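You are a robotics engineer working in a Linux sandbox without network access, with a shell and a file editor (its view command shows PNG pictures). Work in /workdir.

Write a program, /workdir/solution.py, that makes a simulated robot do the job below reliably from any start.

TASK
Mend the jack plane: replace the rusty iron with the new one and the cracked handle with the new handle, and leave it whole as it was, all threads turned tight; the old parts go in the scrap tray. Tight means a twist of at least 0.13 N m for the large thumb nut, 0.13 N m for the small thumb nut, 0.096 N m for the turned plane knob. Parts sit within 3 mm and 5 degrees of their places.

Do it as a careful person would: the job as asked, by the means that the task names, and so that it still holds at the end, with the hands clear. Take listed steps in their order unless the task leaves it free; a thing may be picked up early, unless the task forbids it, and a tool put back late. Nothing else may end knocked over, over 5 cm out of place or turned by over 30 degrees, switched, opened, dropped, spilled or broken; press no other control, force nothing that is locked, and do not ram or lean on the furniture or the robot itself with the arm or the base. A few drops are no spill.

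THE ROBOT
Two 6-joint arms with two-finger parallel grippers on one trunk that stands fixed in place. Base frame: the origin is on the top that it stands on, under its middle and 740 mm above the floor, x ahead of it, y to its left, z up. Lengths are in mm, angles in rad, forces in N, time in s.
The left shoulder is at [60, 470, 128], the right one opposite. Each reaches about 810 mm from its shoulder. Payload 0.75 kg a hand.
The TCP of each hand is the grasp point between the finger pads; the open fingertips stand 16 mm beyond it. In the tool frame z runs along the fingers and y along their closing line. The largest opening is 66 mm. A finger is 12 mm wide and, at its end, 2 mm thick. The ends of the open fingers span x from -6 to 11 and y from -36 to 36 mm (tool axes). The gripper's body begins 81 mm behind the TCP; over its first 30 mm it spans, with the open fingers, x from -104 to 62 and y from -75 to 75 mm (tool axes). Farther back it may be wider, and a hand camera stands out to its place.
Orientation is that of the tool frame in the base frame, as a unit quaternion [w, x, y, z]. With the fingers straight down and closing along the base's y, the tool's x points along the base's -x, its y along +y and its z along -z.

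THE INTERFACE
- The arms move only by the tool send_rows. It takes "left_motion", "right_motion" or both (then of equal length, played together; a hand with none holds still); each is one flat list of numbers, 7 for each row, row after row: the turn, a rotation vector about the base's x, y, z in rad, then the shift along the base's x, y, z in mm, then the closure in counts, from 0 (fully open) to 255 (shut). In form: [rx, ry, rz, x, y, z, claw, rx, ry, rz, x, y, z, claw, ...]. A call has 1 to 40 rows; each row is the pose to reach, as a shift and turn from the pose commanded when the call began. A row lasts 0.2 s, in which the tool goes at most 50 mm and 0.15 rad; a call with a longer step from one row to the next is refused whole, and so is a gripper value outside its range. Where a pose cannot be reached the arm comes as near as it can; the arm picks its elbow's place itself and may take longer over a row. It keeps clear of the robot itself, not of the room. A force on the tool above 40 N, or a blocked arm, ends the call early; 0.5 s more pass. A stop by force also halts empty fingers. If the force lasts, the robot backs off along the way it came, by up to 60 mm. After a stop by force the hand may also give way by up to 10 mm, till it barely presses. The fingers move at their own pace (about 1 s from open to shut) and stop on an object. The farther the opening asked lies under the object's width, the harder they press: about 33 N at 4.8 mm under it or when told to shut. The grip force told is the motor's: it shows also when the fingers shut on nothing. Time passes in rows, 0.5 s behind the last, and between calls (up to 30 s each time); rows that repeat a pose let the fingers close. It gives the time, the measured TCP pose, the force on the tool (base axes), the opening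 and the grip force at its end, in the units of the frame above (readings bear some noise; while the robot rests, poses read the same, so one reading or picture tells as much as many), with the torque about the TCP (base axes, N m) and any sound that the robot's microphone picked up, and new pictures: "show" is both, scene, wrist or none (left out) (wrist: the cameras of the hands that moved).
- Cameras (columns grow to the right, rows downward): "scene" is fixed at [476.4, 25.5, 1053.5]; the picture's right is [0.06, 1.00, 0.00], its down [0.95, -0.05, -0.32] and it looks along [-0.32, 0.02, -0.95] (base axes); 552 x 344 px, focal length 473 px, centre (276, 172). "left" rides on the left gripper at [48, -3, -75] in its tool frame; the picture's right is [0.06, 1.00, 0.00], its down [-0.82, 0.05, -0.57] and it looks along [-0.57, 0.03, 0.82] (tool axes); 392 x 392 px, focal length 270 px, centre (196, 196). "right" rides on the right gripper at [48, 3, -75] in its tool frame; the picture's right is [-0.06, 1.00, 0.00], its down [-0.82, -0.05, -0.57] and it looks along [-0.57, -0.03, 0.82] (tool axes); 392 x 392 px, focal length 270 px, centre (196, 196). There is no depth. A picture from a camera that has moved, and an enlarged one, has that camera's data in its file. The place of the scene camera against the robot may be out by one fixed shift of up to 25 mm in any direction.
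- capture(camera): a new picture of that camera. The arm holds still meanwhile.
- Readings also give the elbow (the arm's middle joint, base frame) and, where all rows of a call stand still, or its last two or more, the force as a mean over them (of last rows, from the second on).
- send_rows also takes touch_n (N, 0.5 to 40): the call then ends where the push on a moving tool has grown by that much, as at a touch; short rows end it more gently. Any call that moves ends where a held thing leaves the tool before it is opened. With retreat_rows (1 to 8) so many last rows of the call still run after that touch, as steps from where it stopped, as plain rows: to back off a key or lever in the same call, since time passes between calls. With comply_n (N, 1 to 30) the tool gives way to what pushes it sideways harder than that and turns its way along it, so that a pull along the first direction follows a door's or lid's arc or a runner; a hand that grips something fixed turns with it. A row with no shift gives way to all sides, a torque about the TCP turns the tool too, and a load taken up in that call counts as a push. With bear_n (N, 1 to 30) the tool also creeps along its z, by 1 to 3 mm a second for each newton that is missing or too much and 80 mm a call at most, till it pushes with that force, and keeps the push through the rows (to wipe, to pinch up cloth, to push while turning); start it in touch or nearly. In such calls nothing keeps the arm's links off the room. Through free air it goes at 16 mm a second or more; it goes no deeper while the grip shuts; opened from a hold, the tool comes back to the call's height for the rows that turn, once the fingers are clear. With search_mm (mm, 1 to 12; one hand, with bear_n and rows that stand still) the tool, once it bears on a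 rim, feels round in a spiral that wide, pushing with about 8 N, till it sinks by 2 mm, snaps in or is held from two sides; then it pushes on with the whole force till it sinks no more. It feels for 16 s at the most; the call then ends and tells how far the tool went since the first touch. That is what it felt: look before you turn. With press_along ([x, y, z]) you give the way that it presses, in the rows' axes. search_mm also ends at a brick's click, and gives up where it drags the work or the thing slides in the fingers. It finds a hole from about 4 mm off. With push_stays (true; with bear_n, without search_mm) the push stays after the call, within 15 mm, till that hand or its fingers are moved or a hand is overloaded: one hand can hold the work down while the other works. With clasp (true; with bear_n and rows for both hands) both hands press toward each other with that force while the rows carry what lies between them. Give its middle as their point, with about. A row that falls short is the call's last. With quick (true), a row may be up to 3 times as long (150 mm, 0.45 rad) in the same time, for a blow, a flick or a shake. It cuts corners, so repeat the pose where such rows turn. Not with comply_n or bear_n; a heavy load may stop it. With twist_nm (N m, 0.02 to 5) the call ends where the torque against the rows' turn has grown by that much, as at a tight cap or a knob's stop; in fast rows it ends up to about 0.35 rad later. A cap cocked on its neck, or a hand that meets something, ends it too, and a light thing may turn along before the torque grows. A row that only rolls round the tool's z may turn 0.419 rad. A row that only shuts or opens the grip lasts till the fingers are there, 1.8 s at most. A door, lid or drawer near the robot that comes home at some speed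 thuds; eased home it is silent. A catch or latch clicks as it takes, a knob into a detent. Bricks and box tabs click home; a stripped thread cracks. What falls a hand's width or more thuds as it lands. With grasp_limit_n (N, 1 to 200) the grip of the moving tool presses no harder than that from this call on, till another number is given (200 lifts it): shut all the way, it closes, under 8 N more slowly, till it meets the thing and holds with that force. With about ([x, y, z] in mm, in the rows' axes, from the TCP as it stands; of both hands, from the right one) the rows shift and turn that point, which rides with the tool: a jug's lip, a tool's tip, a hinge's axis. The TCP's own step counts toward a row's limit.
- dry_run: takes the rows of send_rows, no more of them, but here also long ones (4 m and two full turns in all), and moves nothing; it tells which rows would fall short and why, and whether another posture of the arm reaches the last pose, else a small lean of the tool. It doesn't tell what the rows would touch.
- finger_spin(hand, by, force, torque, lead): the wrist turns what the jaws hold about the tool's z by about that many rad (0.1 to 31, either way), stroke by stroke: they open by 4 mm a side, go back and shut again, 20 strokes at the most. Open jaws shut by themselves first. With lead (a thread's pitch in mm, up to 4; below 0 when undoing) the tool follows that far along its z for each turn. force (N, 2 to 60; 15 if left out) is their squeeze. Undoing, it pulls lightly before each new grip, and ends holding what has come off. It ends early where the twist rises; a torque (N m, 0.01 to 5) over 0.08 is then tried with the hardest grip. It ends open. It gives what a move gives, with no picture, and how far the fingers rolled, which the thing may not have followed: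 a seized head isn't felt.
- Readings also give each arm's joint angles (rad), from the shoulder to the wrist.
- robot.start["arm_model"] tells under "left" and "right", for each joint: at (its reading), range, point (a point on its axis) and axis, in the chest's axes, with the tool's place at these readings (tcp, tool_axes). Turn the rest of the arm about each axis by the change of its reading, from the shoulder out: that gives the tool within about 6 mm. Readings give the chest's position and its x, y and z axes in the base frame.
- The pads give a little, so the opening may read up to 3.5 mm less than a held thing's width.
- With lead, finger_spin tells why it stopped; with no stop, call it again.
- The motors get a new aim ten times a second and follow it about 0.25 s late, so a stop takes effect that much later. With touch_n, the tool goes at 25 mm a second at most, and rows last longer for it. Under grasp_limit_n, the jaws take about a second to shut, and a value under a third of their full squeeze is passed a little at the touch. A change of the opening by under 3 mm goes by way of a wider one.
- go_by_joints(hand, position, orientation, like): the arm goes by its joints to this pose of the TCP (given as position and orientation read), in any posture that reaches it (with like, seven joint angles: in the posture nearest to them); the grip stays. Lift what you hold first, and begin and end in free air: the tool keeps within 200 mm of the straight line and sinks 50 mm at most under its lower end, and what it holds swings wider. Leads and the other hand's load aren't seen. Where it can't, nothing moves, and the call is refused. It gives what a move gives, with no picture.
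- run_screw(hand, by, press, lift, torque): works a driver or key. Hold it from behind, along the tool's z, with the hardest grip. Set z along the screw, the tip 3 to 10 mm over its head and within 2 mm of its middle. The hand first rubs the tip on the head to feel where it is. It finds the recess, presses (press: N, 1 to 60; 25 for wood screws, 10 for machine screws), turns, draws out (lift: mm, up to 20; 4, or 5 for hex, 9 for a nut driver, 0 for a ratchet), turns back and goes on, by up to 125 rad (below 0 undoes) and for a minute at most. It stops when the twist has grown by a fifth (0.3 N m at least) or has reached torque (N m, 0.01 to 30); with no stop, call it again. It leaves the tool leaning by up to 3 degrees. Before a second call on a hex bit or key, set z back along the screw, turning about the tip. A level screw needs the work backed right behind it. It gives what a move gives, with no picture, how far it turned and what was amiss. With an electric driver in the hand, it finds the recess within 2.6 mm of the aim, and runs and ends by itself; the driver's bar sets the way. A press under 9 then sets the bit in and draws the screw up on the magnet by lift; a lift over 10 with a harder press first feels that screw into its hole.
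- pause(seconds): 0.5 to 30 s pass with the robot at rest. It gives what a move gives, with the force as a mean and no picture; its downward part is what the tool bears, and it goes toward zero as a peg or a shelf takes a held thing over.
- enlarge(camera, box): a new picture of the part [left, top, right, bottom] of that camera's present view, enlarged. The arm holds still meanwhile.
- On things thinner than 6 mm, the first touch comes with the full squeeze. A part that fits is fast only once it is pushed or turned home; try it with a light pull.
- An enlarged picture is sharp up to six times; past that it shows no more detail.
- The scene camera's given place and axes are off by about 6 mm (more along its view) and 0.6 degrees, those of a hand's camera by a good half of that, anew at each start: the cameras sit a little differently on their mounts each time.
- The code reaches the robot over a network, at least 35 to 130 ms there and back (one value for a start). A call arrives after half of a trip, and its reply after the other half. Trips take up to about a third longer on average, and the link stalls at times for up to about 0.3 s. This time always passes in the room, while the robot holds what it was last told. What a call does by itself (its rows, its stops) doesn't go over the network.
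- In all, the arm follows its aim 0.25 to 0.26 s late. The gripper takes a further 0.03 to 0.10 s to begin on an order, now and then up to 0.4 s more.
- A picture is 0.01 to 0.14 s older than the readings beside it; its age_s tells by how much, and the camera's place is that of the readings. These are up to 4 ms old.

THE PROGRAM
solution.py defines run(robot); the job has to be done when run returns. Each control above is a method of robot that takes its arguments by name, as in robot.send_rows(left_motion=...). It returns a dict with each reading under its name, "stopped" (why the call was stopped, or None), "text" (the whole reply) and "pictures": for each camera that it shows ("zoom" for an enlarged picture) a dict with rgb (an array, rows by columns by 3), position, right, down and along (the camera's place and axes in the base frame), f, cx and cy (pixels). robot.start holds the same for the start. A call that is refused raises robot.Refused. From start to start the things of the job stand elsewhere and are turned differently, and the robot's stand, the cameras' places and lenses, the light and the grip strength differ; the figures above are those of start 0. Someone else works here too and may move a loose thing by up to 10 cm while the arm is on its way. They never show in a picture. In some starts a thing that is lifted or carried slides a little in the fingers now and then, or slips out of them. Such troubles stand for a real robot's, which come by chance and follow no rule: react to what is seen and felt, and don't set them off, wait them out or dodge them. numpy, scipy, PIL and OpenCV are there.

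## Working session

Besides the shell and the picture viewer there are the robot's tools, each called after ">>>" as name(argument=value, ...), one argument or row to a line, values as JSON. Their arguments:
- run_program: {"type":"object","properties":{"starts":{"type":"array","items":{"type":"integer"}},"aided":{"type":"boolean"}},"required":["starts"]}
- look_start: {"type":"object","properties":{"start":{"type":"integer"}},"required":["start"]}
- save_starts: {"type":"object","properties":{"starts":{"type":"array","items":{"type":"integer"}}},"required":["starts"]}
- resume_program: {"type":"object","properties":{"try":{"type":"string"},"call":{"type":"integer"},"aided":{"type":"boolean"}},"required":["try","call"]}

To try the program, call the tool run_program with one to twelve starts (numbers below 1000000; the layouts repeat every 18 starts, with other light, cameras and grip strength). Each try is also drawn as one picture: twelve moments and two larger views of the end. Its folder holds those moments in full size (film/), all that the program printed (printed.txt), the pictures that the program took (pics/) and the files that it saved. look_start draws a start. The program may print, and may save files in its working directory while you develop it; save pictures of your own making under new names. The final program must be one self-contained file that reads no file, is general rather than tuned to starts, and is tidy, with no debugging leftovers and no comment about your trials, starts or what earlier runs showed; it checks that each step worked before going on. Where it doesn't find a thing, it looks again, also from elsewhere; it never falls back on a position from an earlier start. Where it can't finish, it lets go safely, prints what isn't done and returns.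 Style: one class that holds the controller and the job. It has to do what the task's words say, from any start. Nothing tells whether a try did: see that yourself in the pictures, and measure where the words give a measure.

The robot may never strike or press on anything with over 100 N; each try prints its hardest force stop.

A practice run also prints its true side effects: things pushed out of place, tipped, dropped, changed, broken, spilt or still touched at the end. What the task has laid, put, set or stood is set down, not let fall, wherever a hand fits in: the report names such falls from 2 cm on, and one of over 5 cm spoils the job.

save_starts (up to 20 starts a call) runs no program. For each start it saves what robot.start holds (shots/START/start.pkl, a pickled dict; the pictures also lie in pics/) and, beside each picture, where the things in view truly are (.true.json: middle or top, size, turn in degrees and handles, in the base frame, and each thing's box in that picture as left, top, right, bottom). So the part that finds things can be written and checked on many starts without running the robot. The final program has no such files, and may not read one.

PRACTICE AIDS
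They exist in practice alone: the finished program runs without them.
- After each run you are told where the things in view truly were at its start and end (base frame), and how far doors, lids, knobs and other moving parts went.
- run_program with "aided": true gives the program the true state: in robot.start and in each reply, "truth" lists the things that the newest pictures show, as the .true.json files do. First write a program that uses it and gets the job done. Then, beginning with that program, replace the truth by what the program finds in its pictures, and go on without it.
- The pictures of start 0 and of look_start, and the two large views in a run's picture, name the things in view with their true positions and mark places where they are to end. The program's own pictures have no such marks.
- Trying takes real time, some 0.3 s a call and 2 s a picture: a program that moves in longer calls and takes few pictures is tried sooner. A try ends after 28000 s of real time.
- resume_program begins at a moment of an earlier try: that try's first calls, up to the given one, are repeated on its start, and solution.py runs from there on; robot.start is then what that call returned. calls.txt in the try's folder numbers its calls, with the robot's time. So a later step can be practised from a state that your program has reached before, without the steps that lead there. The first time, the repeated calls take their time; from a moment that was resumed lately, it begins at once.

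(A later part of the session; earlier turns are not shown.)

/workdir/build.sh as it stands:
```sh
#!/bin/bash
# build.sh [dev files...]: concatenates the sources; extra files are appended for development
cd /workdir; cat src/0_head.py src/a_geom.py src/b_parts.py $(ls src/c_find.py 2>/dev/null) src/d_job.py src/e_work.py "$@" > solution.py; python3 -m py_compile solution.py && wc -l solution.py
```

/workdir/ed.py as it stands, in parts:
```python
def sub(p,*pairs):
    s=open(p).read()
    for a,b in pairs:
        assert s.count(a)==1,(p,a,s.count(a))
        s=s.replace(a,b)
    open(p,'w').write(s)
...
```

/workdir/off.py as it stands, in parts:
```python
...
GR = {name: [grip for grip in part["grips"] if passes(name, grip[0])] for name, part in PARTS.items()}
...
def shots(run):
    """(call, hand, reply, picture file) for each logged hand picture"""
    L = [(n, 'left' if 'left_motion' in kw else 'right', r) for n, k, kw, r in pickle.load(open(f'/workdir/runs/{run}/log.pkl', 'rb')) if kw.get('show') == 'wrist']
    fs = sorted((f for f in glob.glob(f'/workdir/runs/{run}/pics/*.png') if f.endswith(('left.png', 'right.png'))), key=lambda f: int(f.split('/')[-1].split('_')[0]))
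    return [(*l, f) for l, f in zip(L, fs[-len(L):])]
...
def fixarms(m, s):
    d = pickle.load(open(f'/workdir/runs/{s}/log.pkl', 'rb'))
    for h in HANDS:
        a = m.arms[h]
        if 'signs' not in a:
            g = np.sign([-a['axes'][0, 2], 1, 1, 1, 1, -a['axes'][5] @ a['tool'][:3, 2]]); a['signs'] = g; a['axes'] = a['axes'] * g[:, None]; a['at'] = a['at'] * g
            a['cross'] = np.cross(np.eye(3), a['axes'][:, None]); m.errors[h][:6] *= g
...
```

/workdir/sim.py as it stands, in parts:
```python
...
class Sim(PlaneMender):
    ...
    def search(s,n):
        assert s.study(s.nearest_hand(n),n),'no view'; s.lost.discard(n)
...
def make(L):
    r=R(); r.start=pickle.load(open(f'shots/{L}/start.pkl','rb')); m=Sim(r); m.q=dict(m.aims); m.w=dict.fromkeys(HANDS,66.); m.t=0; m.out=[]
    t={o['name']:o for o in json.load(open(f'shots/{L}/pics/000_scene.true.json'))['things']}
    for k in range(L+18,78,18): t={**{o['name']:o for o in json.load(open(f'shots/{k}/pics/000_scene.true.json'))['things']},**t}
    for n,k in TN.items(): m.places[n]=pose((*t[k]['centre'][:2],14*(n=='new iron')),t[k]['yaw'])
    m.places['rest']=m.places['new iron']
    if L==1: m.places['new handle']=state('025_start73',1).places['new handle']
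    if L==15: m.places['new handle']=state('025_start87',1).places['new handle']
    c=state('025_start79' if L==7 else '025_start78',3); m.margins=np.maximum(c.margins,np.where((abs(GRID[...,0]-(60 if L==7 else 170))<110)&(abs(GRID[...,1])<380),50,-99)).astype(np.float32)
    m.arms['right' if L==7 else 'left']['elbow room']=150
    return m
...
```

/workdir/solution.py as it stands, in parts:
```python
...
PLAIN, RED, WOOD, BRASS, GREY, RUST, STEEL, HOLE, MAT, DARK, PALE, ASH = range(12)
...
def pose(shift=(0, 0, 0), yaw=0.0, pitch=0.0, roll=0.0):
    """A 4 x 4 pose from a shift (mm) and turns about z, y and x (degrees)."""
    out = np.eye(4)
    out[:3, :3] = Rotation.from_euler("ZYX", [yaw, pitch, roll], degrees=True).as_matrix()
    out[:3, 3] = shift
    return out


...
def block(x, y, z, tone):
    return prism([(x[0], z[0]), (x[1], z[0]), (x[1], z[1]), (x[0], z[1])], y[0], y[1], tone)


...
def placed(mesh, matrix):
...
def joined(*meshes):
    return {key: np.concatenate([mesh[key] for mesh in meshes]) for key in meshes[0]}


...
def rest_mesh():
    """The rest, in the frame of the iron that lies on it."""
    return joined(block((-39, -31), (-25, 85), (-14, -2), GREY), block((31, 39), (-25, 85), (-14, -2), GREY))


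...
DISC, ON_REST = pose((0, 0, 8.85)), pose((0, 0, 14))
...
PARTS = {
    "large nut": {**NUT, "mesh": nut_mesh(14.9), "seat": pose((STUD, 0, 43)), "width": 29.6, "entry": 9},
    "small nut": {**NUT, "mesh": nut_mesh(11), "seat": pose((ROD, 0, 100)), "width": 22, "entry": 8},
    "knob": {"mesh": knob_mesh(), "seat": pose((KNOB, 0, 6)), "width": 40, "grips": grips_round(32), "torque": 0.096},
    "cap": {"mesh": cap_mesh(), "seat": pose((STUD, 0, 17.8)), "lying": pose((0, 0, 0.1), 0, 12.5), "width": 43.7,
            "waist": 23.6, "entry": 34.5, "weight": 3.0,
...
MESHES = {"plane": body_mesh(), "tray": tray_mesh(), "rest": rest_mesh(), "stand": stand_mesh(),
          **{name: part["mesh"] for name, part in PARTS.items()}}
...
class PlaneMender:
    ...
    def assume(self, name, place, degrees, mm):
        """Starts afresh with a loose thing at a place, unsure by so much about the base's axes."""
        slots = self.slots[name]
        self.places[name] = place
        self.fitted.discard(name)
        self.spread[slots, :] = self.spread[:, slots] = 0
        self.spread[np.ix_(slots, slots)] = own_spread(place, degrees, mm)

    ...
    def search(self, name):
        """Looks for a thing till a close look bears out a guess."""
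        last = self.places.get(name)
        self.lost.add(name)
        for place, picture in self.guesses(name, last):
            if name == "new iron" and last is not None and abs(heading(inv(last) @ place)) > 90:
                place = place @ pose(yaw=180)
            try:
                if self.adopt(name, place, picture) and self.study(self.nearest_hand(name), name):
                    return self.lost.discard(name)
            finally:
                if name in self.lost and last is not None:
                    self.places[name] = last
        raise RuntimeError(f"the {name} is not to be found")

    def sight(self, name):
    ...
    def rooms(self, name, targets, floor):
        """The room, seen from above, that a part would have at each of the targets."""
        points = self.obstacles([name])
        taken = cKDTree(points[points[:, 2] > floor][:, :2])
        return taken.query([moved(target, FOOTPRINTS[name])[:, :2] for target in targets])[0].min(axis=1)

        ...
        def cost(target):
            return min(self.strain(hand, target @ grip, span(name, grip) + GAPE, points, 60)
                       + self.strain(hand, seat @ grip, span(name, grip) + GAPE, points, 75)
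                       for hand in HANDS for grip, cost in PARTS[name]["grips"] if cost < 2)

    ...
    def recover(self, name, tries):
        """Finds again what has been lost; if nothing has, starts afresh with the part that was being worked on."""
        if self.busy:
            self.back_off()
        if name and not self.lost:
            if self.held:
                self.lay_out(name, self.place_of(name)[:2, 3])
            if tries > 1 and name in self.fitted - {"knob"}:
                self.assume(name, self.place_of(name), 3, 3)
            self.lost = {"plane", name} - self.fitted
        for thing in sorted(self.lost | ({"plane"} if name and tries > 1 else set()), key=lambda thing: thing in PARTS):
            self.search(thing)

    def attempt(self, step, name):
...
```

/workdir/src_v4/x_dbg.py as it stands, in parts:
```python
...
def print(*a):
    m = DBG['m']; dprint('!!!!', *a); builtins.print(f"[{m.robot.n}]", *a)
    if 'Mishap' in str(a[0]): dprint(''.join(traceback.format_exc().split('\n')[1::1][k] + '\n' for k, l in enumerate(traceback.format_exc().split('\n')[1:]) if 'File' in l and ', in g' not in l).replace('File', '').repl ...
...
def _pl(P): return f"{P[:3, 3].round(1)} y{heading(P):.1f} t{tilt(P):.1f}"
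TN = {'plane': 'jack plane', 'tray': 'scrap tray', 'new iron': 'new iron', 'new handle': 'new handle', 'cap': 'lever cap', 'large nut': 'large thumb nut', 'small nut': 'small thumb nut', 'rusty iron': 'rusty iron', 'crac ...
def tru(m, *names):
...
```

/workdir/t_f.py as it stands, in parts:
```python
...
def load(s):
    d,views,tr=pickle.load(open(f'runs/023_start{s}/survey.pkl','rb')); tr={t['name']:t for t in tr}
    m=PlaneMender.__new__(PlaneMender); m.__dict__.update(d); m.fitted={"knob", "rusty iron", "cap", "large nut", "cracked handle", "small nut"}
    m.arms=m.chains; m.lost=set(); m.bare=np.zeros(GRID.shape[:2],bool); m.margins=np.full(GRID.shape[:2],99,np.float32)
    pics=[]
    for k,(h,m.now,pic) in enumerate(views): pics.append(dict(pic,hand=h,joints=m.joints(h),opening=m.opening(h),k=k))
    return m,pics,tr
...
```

```bash
cd /workdir && grep 'fit o' runs/045_start212/log.txt | sed -n '78,112p' | cut -c1-60 | tr '\n' ';' | cut -c1-1500; python3 - <<'EOF'
from off import *
S=shots('045_start212')
fs=[f for n,h,r,f in S if n in (273,275,318,320,322,339)]
print(fs)
ims=[cv2.imread(f) for f in fs]
cv2.imwrite('m.jpg',np.vstack([np.hstack(ims[:3]),np.hstack(ims[3:6])]))
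EOF
grep -n '"rest"\|ON_REST' src/[a-e]_*.py | cut -c1-170
```

```text
   fit o077 confirm new iron share 0.91 step [0.8 0.9 0.1] [;   fit o078 confirm new iron share 0.93 step [-0.3 -1.1 -0.2;   fit o079 confirm new iron share 0.92 step [ 0.1 -0.3 -0.2;   fit o080 confirm new iron share 0.95 step [ 0.2 -0.4  0.1;   fit o081 confirm new iron share 0.94 step [ 0.1 -0.1  0.1;   fit o082 confirm new iron share 1.00 step [-0.1  0.   0. ;   fit o083 confirm new iron share 1.00 step [-0.   0.1  0. ;   fit o084 confirm new iron share 1.00 step [-0.   0.1  0. ;   fit o085 inspect  share 0.88 step [-0.3 -0.3 -0.2] [ 0.  ;   fit o086 inspect  share 0.91 step [ 0.1 -0.3  0. ] [-0.1 ;   fit o087 confirm new iron share 0.39 step [-0.1 -0.1 -2.2;   fit o088 confirm new iron share 0.43 step [-0.1 -0.1 -2.3;   fit o089 confirm plane share 0.93 step [-0.   0.2 -0. ] [;   fit o090 confirm plane share 0.91 step [-0.   0.2  0.1] [;   fit o091 confirm plane share 0.79 step [-0.  -0.2  0. ] [;   fit o092 confirm plane share 0.80 step [ 0.2  0.  -0. ] [;   fit o093 confirm new iron share 0.91 step [ 0.6  2.4 -1.2;   fit o094 confirm new iron share 0.90 step [-0.1  0.1 -0.1;   fit o095 confirm new iron share 0.57 step [-0.  -0.6 -0.1;   fit o096 confirm new iron share 0.77 step [-0.6  1.2 -0.6;   fit o097 confirm new iron share 0.73 step [-1.3 -0.9 -0.5;   fit o098 confirm new iron share 0.47 step [-1.6  1.2 -0.1;   fit o099 confirm new iron share 0.84 step [-6.6  2.2  1. ;   fit o100 confirm new iron share 0.83 step [1.3 1.8 0.6] [;   fit o101 confirm new iron share 0
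['/workdir/runs/045_start212/pics/314_left.png', '/workdir/runs/045_start212/pics/362_left.png', '/workdir/runs/045_start212/pics/384_left.png']
src/b_parts.py:109:DISC, ON_REST = pose((0, 0, 8.85)), pose((0, 0, 14))
src/b_parts.py:134:MESHES = {"plane": body_mesh(), "tray": tray_mesh(), "rest": rest_mesh(), "stand": stand_mesh(),
src/d_job.py:304:                       if other not in (name, "tray", "rest") and norm((place - self.places[name])[:2, 3]) < 170]
src/d_job.py:442:            rests.append((ON_REST, joined(MESHES[name], MESHES["rest"])))
src/d_job.py:569:            if name == "new iron" and abs((ON_REST - place)[2, 3]) < 5 and "rest" not in self.places:
src/d_job.py:570:                self.assume("rest", self.places[name], 0, 0)
src/e_work.py:103:        if name != "new iron" or "rest" not in self.places:
src/e_work.py:112:        targets = [self.places["rest"] @ pose((0, y, 0), yaw) @ pose((x, 0, 0))Traceback (most recent call last):
  File "<stdin>", line 6, in <module>
    return _nx.concatenate(arrs, 1, dtype=dtype, casting=casting)
           ~~~~~~~~~~~~~~~^^^^^^^^^^^^^^^^^^^^^^^^^^^^^^^^^^^^^^^
ValueError: need at least one array to concatenate
```

View /workdir/m.jpg

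```text
The path /workdir/m.jpg does not exist. Please provide a valid path.
```

```bash
cd /workdir && python3 - <<'EOF'
from off import *
S=shots('045_start212')
fs=[(n,f) for n,h,r,f in S if 268<n<345]
print([n for n,f in fs])
ims=[cv2.imread(f) for n,f in fs if n in (273,276,318,321,323,337)]
cv2.imwrite('m.jpg',np.vstack([np.hstack(ims[:3]),np.hstack(ims[3:6])]))
EOF
```

```text
[273, 276, 278, 280, 283, 285, 287, 293, 295, 304, 308, 311, 313, 315, 318, 321, 323, 325, 328, 330, 332, 335, 337, 339, 341, 344]
```

View /workdir/m.jpg

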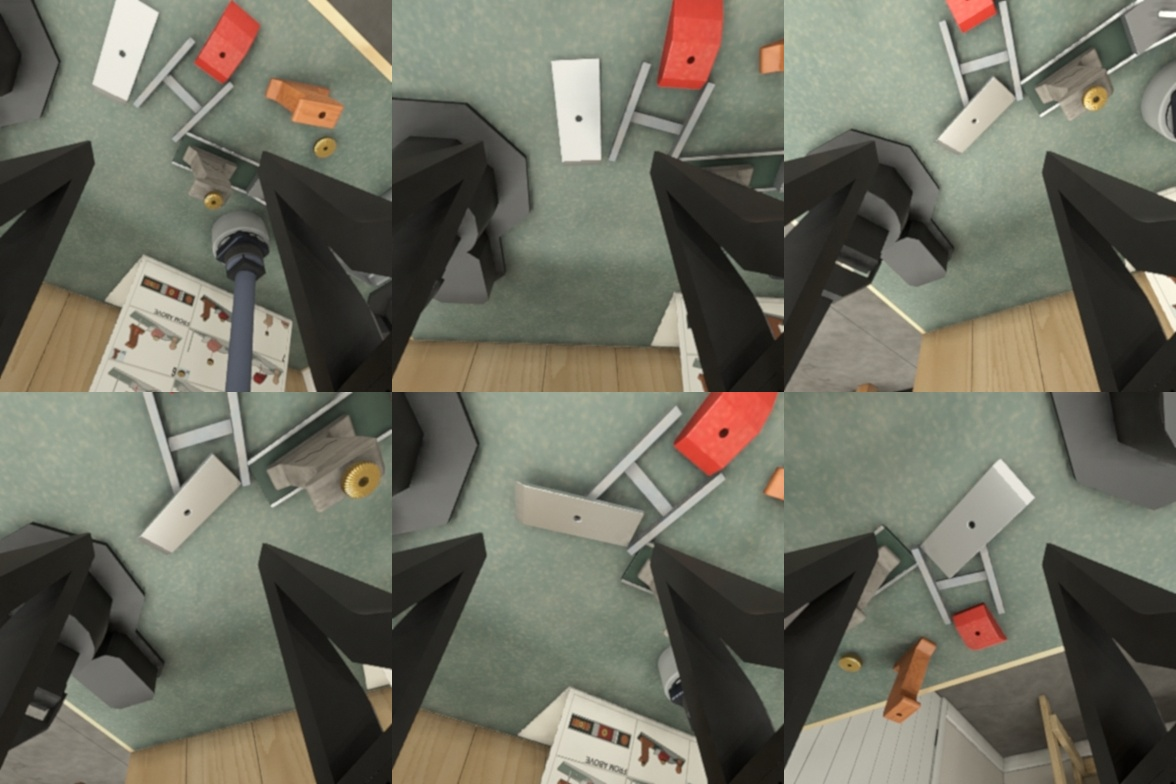

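```bash
cd /workdir && python3 - <<'EOF'
from ed import *
sub(B,('''    """The rest, in the frame of the iron that lies on it."""
    return joined(block((-39, -31), (-25, 85), (-14, -2), GREY), block((31, 39), (-25, 85), (-14, -2), GREY))
''','''    """The new iron's rest: two rails and a low bar between them."""
    rails = [block((x - 4, x + 4), (-55, 55), (0, 12), GREY) for x in (-35, 35)]
    return joined(*rails, block((-31, 31), (-7, 7), (0, 4), GREY))
'''),
('''DISC, ON_REST = pose((0, 0, 8.85)), pose((0, 0, 14))''','''DISC, ON_REST = pose((0, 0, 8.85)), pose((0, -30, 14))'''))
sub(D,('''joined(MESHES[name], MESHES["rest"])))''','''joined(MESHES[name], placed(MESHES["rest"], inv(ON_REST)))))'''),
('''self.assume("rest", self.places[name], 0, 0)''','''self.assume("rest", self.places[name] @ inv(ON_REST), 0, 0)'''),
('''        """Looks for a thing till a close look bears out a guess."""''','''        """Looks for a thing till a close look bears out a guess; the job can do without the iron's rest."""'''),
('''        raise RuntimeError(f"the {name} is not to be found")
''','''        if name != "rest":
            raise RuntimeError(f"the {name} is not to be found")
        self.lost.discard(name)
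        del self.places[name]
'''))
sub(E,('''        targets = [self.places["rest"] @ pose((0, y, 0), yaw) @ pose((x, 0, 0))
                   for x, y, yaw in product((6, 15), (8, 35), (0, 180, 172, -172))]
        costs = np.array([cost(target) for target in targets])
''','''        targets = [self.places["rest"] @ ON_REST @ pose((0, y, 0), yaw) @ pose((x, 0, 0))
                   for x, y, yaw in product((6, 15), (8, 35), (0, 180, 172, -172))]
        costs = np.where(self.rooms(name, targets, 13) > 8, list(map(cost, targets)), np.inf)
'''),
('''        for thing in sorted(self.lost | ({"plane"} if name and tries > 1 else set()), key=lambda thing: thing in PARTS):
            self.search(thing)
''','''        if name and tries > 1:
            self.lost.add("plane")
        if "new iron" in self.lost and "rest" in self.places:
            self.lost.add("rest")
        for thing in sorted(self.lost, key=("plane", "tray", *PARTS, "rest").index):
            self.search(thing)
'''))
EOF
sed -i "s/m.places\['rest'\]=m.places\['new iron'\]/m.places['rest']=m.places['new iron']@inv(ON_REST)/" sim.py
./build.sh; cat t_f.py | head -40; python3 - <<'EOF'
import pickle,base64
exec(open('/workdir/solution.py').read())
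k,n,d,g=pickle.load(open('/workdir/runs/045_start212/state6r268.pkl','rb'))
d['places']['rest']=d['places']['rest']@inv(ON_REST)
pickle.dump((k,n,d,g),open('/workdir/runs/045_start212/state6r268b.pkl','wb'))
EOF
python3 mkresume.py 045_start212 6r268b 7; ./build.sh src/x_dbg.py src/x_state.py; sed -i "s/TN = {'plane'/TN = {'rest': 'iron rest', 'plane'/" solution.py src/x_dbg.py
```

```text
2062 solution.py
from off import *
import sys
from multiprocessing import Pool
TN={'plane':'jack plane','tray':'scrap tray','new iron':'new iron','new handle':'new handle'}
MID={'plane':(0,0,54),'tray':(0,0,14),'new iron':(0,0,0),'new handle':(0,0,47)}
def load(s):
    d,views,tr=pickle.load(open(f'runs/023_start{s}/survey.pkl','rb')); tr={t['name']:t for t in tr}
    m=PlaneMender.__new__(PlaneMender); m.__dict__.update(d); m.fitted={"knob", "rusty iron", "cap", "large nut", "cracked handle", "small nut"}
    m.arms=m.chains; m.lost=set(); m.bare=np.zeros(GRID.shape[:2],bool); m.margins=np.full(GRID.shape[:2],99,np.float32)
    pics=[]
    for k,(h,m.now,pic) in enumerate(views): pics.append(dict(pic,hand=h,joints=m.joints(h),opening=m.opening(h),k=k))
    return m,pics,tr
def desc(n,P,t):
    c=moved(P,MID[n])-t['centre']; dy=(heading(P)-t['yaw']+180)%360-180
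    if n=='tray': dy=(dy+90)%180-90
    return '%s(%d,%d,%d y%d t%d)'%(n[-6:],*c,dy,tilt(P)-t['tilt'])
def one(s):
    m,pics,tr=load(s); t0=time.time()
    m.prepare=lambda h:0; m.overview=lambda:pics; m.study=lambda *a:True; m.search=lambda n:print(s,'SEARCH',n)
    m.survey(); m.locate('new iron'); m.pictures=[]
    pickle.dump({a:b for a,b in m.__dict__.items() if not callable(b)},open(f'/tmp/m{s}.pkl','wb'))
    im=np.dstack([np.uint8(np.clip(128+m.margins,0,255)*(abs(m.margins)>6))]*3)
    for p in m.obstacles(): 
        r,c=((p[:2]-GRID[0,0])/CELL).round().astype(int)
        if 0<=r<im.shape[0] and 0<=c<im.shape[1]: im[r,c]=(255,120,0)
    return f"{s} {time.time()-t0:.0f}s "+' '.join(desc(n,m.places[n],tr[TN[n]]) for n in TN if n in m.places)+' pale '+' '.join('%.2f'%p['tones'][PALE][196:].mean() for p in pics[::5]),im
if __name__=='__main__':
    R=Pool(2).map(one,[int(a) for a in sys.argv[1:]] or (54,55,56,57,58,59,60,61,62,64,65,69))
    for o,_ in R: print(o)
    dev.sheet('/tmp/m1.png',[r[1] for r in R],4)
call 268
2160 solution.py
```

>>> resume_program(
  try="045_start212",
  call=268,
  aided=true,
)

```text
start 212: the program ran to its end; ended at 865 s after 109 calls; force stops 0; side effects: none; picture: runs/046_start212/film.png
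truly, at the start (base frame, mm): jack plane middle [109.0, 36.0, 54.0], turned 99.0 degrees; new iron middle [103.0, 286.0, 14.0], turned 112.0 degrees; lever cap middle [113.0, 14.0, 26.0], turned 99.0 degrees; new handle middle [240.0, 95.0, 47.0], turned 114.0 degrees; turned plane knob middle [128.0, -82.0, 32.0], turned 99.0 degrees; large thumb nut middle [112.0, 20.0, 50.0], turned 99.0 degrees; small thumb nut middle [94.0, 133.0, 107.0], turned 99.0 degrees; rusty iron middle [112.0, 20.0, 16.0], turned 99.0 degrees; cracked handle middle [94.0, 133.0, 53.0], turned 99.0 degrees; scrap top [160.0, -230.0, 4.0], turned 90.0 degrees; scrap tray middle [160.0, -230.0, 14.0], turned 90.0 degrees; iron rest middle [76.0, 274.0, 6.0], turned 112.0 degrees
truly, at the end (base frame, mm): jack plane middle [109.0, 37.0, 54.0], turned 99.0 degrees; new iron middle [113.0, 21.0, 16.0], turned 99.0 degrees; lever cap middle [232.0, 204.0, 9.0], turned -174.0 degrees; new handle middle [240.0, 95.0, 47.0], turned 114.0 degrees; turned plane knob middle [129.0, -81.0, 32.0], turned 99.0 degrees; large thumb nut middle [208.0, 7.0, 7.0], turned -52.0 degrees; small thumb nut middle [94.0, 134.0, 107.0], turned 99.0 degrees; rusty iron middle [221.0, -230.0, 6.0], turned -89.0 degrees; cracked handle middle [94.0, 134.0, 53.0], turned 99.0 degrees; scrap top [160.0, -230.0, 4.0], turned 90.0 degrees; scrap tray middle [160.0, -230.0, 14.0], turned 90.0 degrees; iron rest middle [164.0, 216.0, 6.0], turned 75.0 degrees
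[377] The plane is mended.
```

```bash
cd /workdir && grep 'candidates\|study\|plan \|Mishap\|rest share' runs/046_start212/log.txt | cut -c1-190 | head -30; ./build.sh; python3 - <<'EOF'
import re
s=open('t_f.py').read()
s=s.replace("m.arms=m.chains;","m.arms=m.chains; fixarms(m,f'023_start{s}') if 'signs' not in m.arms['left'] else 0; m.failures=Counter(); m.grips=GR;") if 'fixarms' not in s else s
open('t_f.py','w').write(s)
EOF
timeout 500 python3 t_f.py 2>&1 | tail -15 | cut -c1-200
```

```text
[273-273 t663] candidates new iron [147.6 304.    2.1] y3.6 t1.0 ; [149.5 302.7  12.5] y3.1 t6.9 ; [156.4 304.5   1.8] y-176.4 t1.4 TRUE new iron [153, 303, 2] 4 0
[273-280 t680] study left new iron True [147.7 303.2   2. ] y3.5 t0.0 fitted False TRUE new iron [153, 303, 2] 4 0
[283-283 t688] candidates rest [158.5 216.3  -0.4] y76.0 t1.4 ; [157.  216.8   0.7] y-104.1 t0.8 TRUE iron rest [164, 216, 6] 76 0
   fit o005 confirm rest share 0.91 step [-0.   0.  -0.2] [0.2 1.6 0.8]
   fit o006 confirm rest share 0.86 step [0.1 0.  0.2] [-0.6 -0.2  0.6]
   fit o007 confirm rest share 0.82 step [-0.   0.1 -0.1] [-0.5 -0.9 -0.5]
   fit o008 confirm rest share 0.76 step [-0.   0.  -0.1] [ 0.   0.4 -1.3]
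[283-290 t707] study left rest True [157.8 216.7   0. ] y75.9 t0.0 fitted False TRUE iron rest [164, 216, 6] 76 0
[290-290 t707] plan new iron None
[290-290 t707] plan new iron left tool tilt 0 -> [156.6 232.5  14. ] y75.9 t0.0
[315-315 t753] plan new iron left tool tilt 0 -> [103.8  16.7  15.6] y99.1 t12.0
[331-332 t789] look left plane jack plan [110, 35, 54] 99 0 | new iron [110, 18, 78] 99 13 grip [ 0.2  0.6 -0.1] [-44.    0.   14.5] h 63.3
[333-334 t792] look left plane jack plan [110, 35, 54] 99 0 | new iron [115, 16, 61] 99 14 grip [ 0.1  0.6 -0.1] [-44.1   0.1  14.6] h 45.6
[343-344 t808] look left plane jack plan [110, 35, 54] 99 0 | new iron [113, 15, 53] 99 6 grip [ 0.3  9.2 -0.1] [-43.2   0.1   7.5] h 37.9
[345-346 t812] look left plane jack plan [110, 35, 54] 99 0 | new iron [114, 17, 59] 99 15 grip [ 0.2  9.2 -0.1] [-43.1   0.1   7.6] h 43.4
[358-359 t832] look left plane jack plan [110, 35, 54] 99 0 | new iron [112, 18, 45] 99 15 grip [ 0.3  9.1 -0.4] [-43.1  -0.1   7.7] h 29.0
[360-361 t836] look left plane jack plan [110, 35, 54] 99 0 | new iron [113, 19, 38] 99 15 grip [ 0.3  8.9 -0.4] [-43.    0.    7.5] h 22.5
[362-363 t838] look left plane jack plan [110, 35, 54] 99 0 | new iron [112, 19, 28] 99 14 grip [ 0.2  9.  -0.2] [-43.1   0.    7.8] h 11.8
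[367-368 t846] look left plane jack plan [110, 36, 54] 99 0 | new iron [113, 20, 21] 99 14 grip [-0.2  8.9 -0.2] [-43.3   0.    8.1] h 4.6
[372-373 t854] look left plane jack plan [109, 37, 54] 99 0 | new iron [113, 21, 16] 99 12 grip [-0.  11.6 -0.2] [-43.2  -0.1   6.9] h -0.4
[375-376 t859] look left plane jack plan [109, 37, 54] 99 0 | new iron [113, 21, 16] 99 12
2062 solution.py
54 45s plane(4,3,0 y0 t0) tray(2,-4,0 y0 t0) w iron(4,2,0 y0 t1) handle(2,3,0 y0 t0) pale 0.04 0.72
55 49s plane(-2,3,0 y-1 t0) tray(-4,0,0 y0 t0) w iron(-333,-19,30 y-28 t2) handle(-1,2,1 y0 t0) pale 0.00 0.67
56 45s plane(3,3,0 y0 t0) tray(3,4,0 y0 t0) w iron(1,3,1 y0 t2) handle(1,1,-2 y0 t0) pale 0.01 0.65
57 49s plane(7,2,0 y0 t0) tray(6,-2,0 y0 t0) w iron(4,4,1 y0 t1) handle(7,3,4 y0 t0) pale 0.03 0.59
58 36s plane(5,0,0 y0 t0) tray(8,0,0 y0 t0) w iron(2,-1,-6 y-1 t6) handle(4,-1,-1 y1 t0) pale 0.04 0.67
59 36s plane(2,3,0 y0 t0) tray(3,1,0 y0 t0) w iron(1,4,3 y0 t0) handle(5,6,2 y0 t0) pale 0.03 0.73
60 36s plane(3,-1,0 y0 t0) tray(3,-1,0 y0 t0) w iron(0,2,3 y0 t1) handle(0,1,-1 y0 t0) pale 0.00 0.70
61 36s plane(-2,0,0 y0 t0) tray(-4,3,0 y0 t0) w iron(-2,0,0 y0 t0) handle(-2,0,-1 y0 t0) pale 0.59 0.03
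62 36s plane(6,-1,0 y0 t0) tray(4,-8,0 y0 t0) w iron(4,0,1 y0 t0) handle(3,-1,5 y0 t0) pale 0.01 0.68
64 40s plane(3,7,0 y0 t0) tray(9,4,0 y0 t0) w iron(-1,7,0 y0 t0) handle(-3,17,-11 y7 t66) pale 0.03 0.69
65 36s plane(5,0,0 y0 t0) tray(4,-3,0 y0 t0) w iron(5,-3,-1 y-2 t7) handle(8,2,5 y0 t0) pale 0.02 0.63
69 40s plane(0,3,0 y0 t0) tray(-1,3,0 y0 t0) w iron(-3,4,-1 y0 t1) handle(-2,2,-1 y0 t0) pale 0.02 0.72
```

```bash
cd /workdir && ./build.sh && wc -l solution.py && awk 'length>120' solution.py | wc -l && python3 -m pyflakes solution.py 2>/dev/null; ls
```

```text
2062 solution.py
2062 solution.py
0
__pycache__
build.sh
crop.py
dev.py
ed.py
fing.pkl
hv.pkl
hv2.pkl
kin.py
lib.py
log.txt
m.jpg
mc.py
mkresume.py
mont.py
mount.pkl
off.py
pics
pl.sh
plot.py
runs
sf.pkl
shapes.py
shots
sim.py
solution.py
src
src_v1
src_v2
src_v3
src_v4
start0
studies.py
t_a.py
t_b.py
t_d.py
t_dr.py
t_f.py
t_nf.py
t_nf2.py
t_nh.py
t_p.py
t_syn.py
t_t.py
t_tw.py
t_w.py
t_y.py
th.py
tr.py
views0.pkl
```

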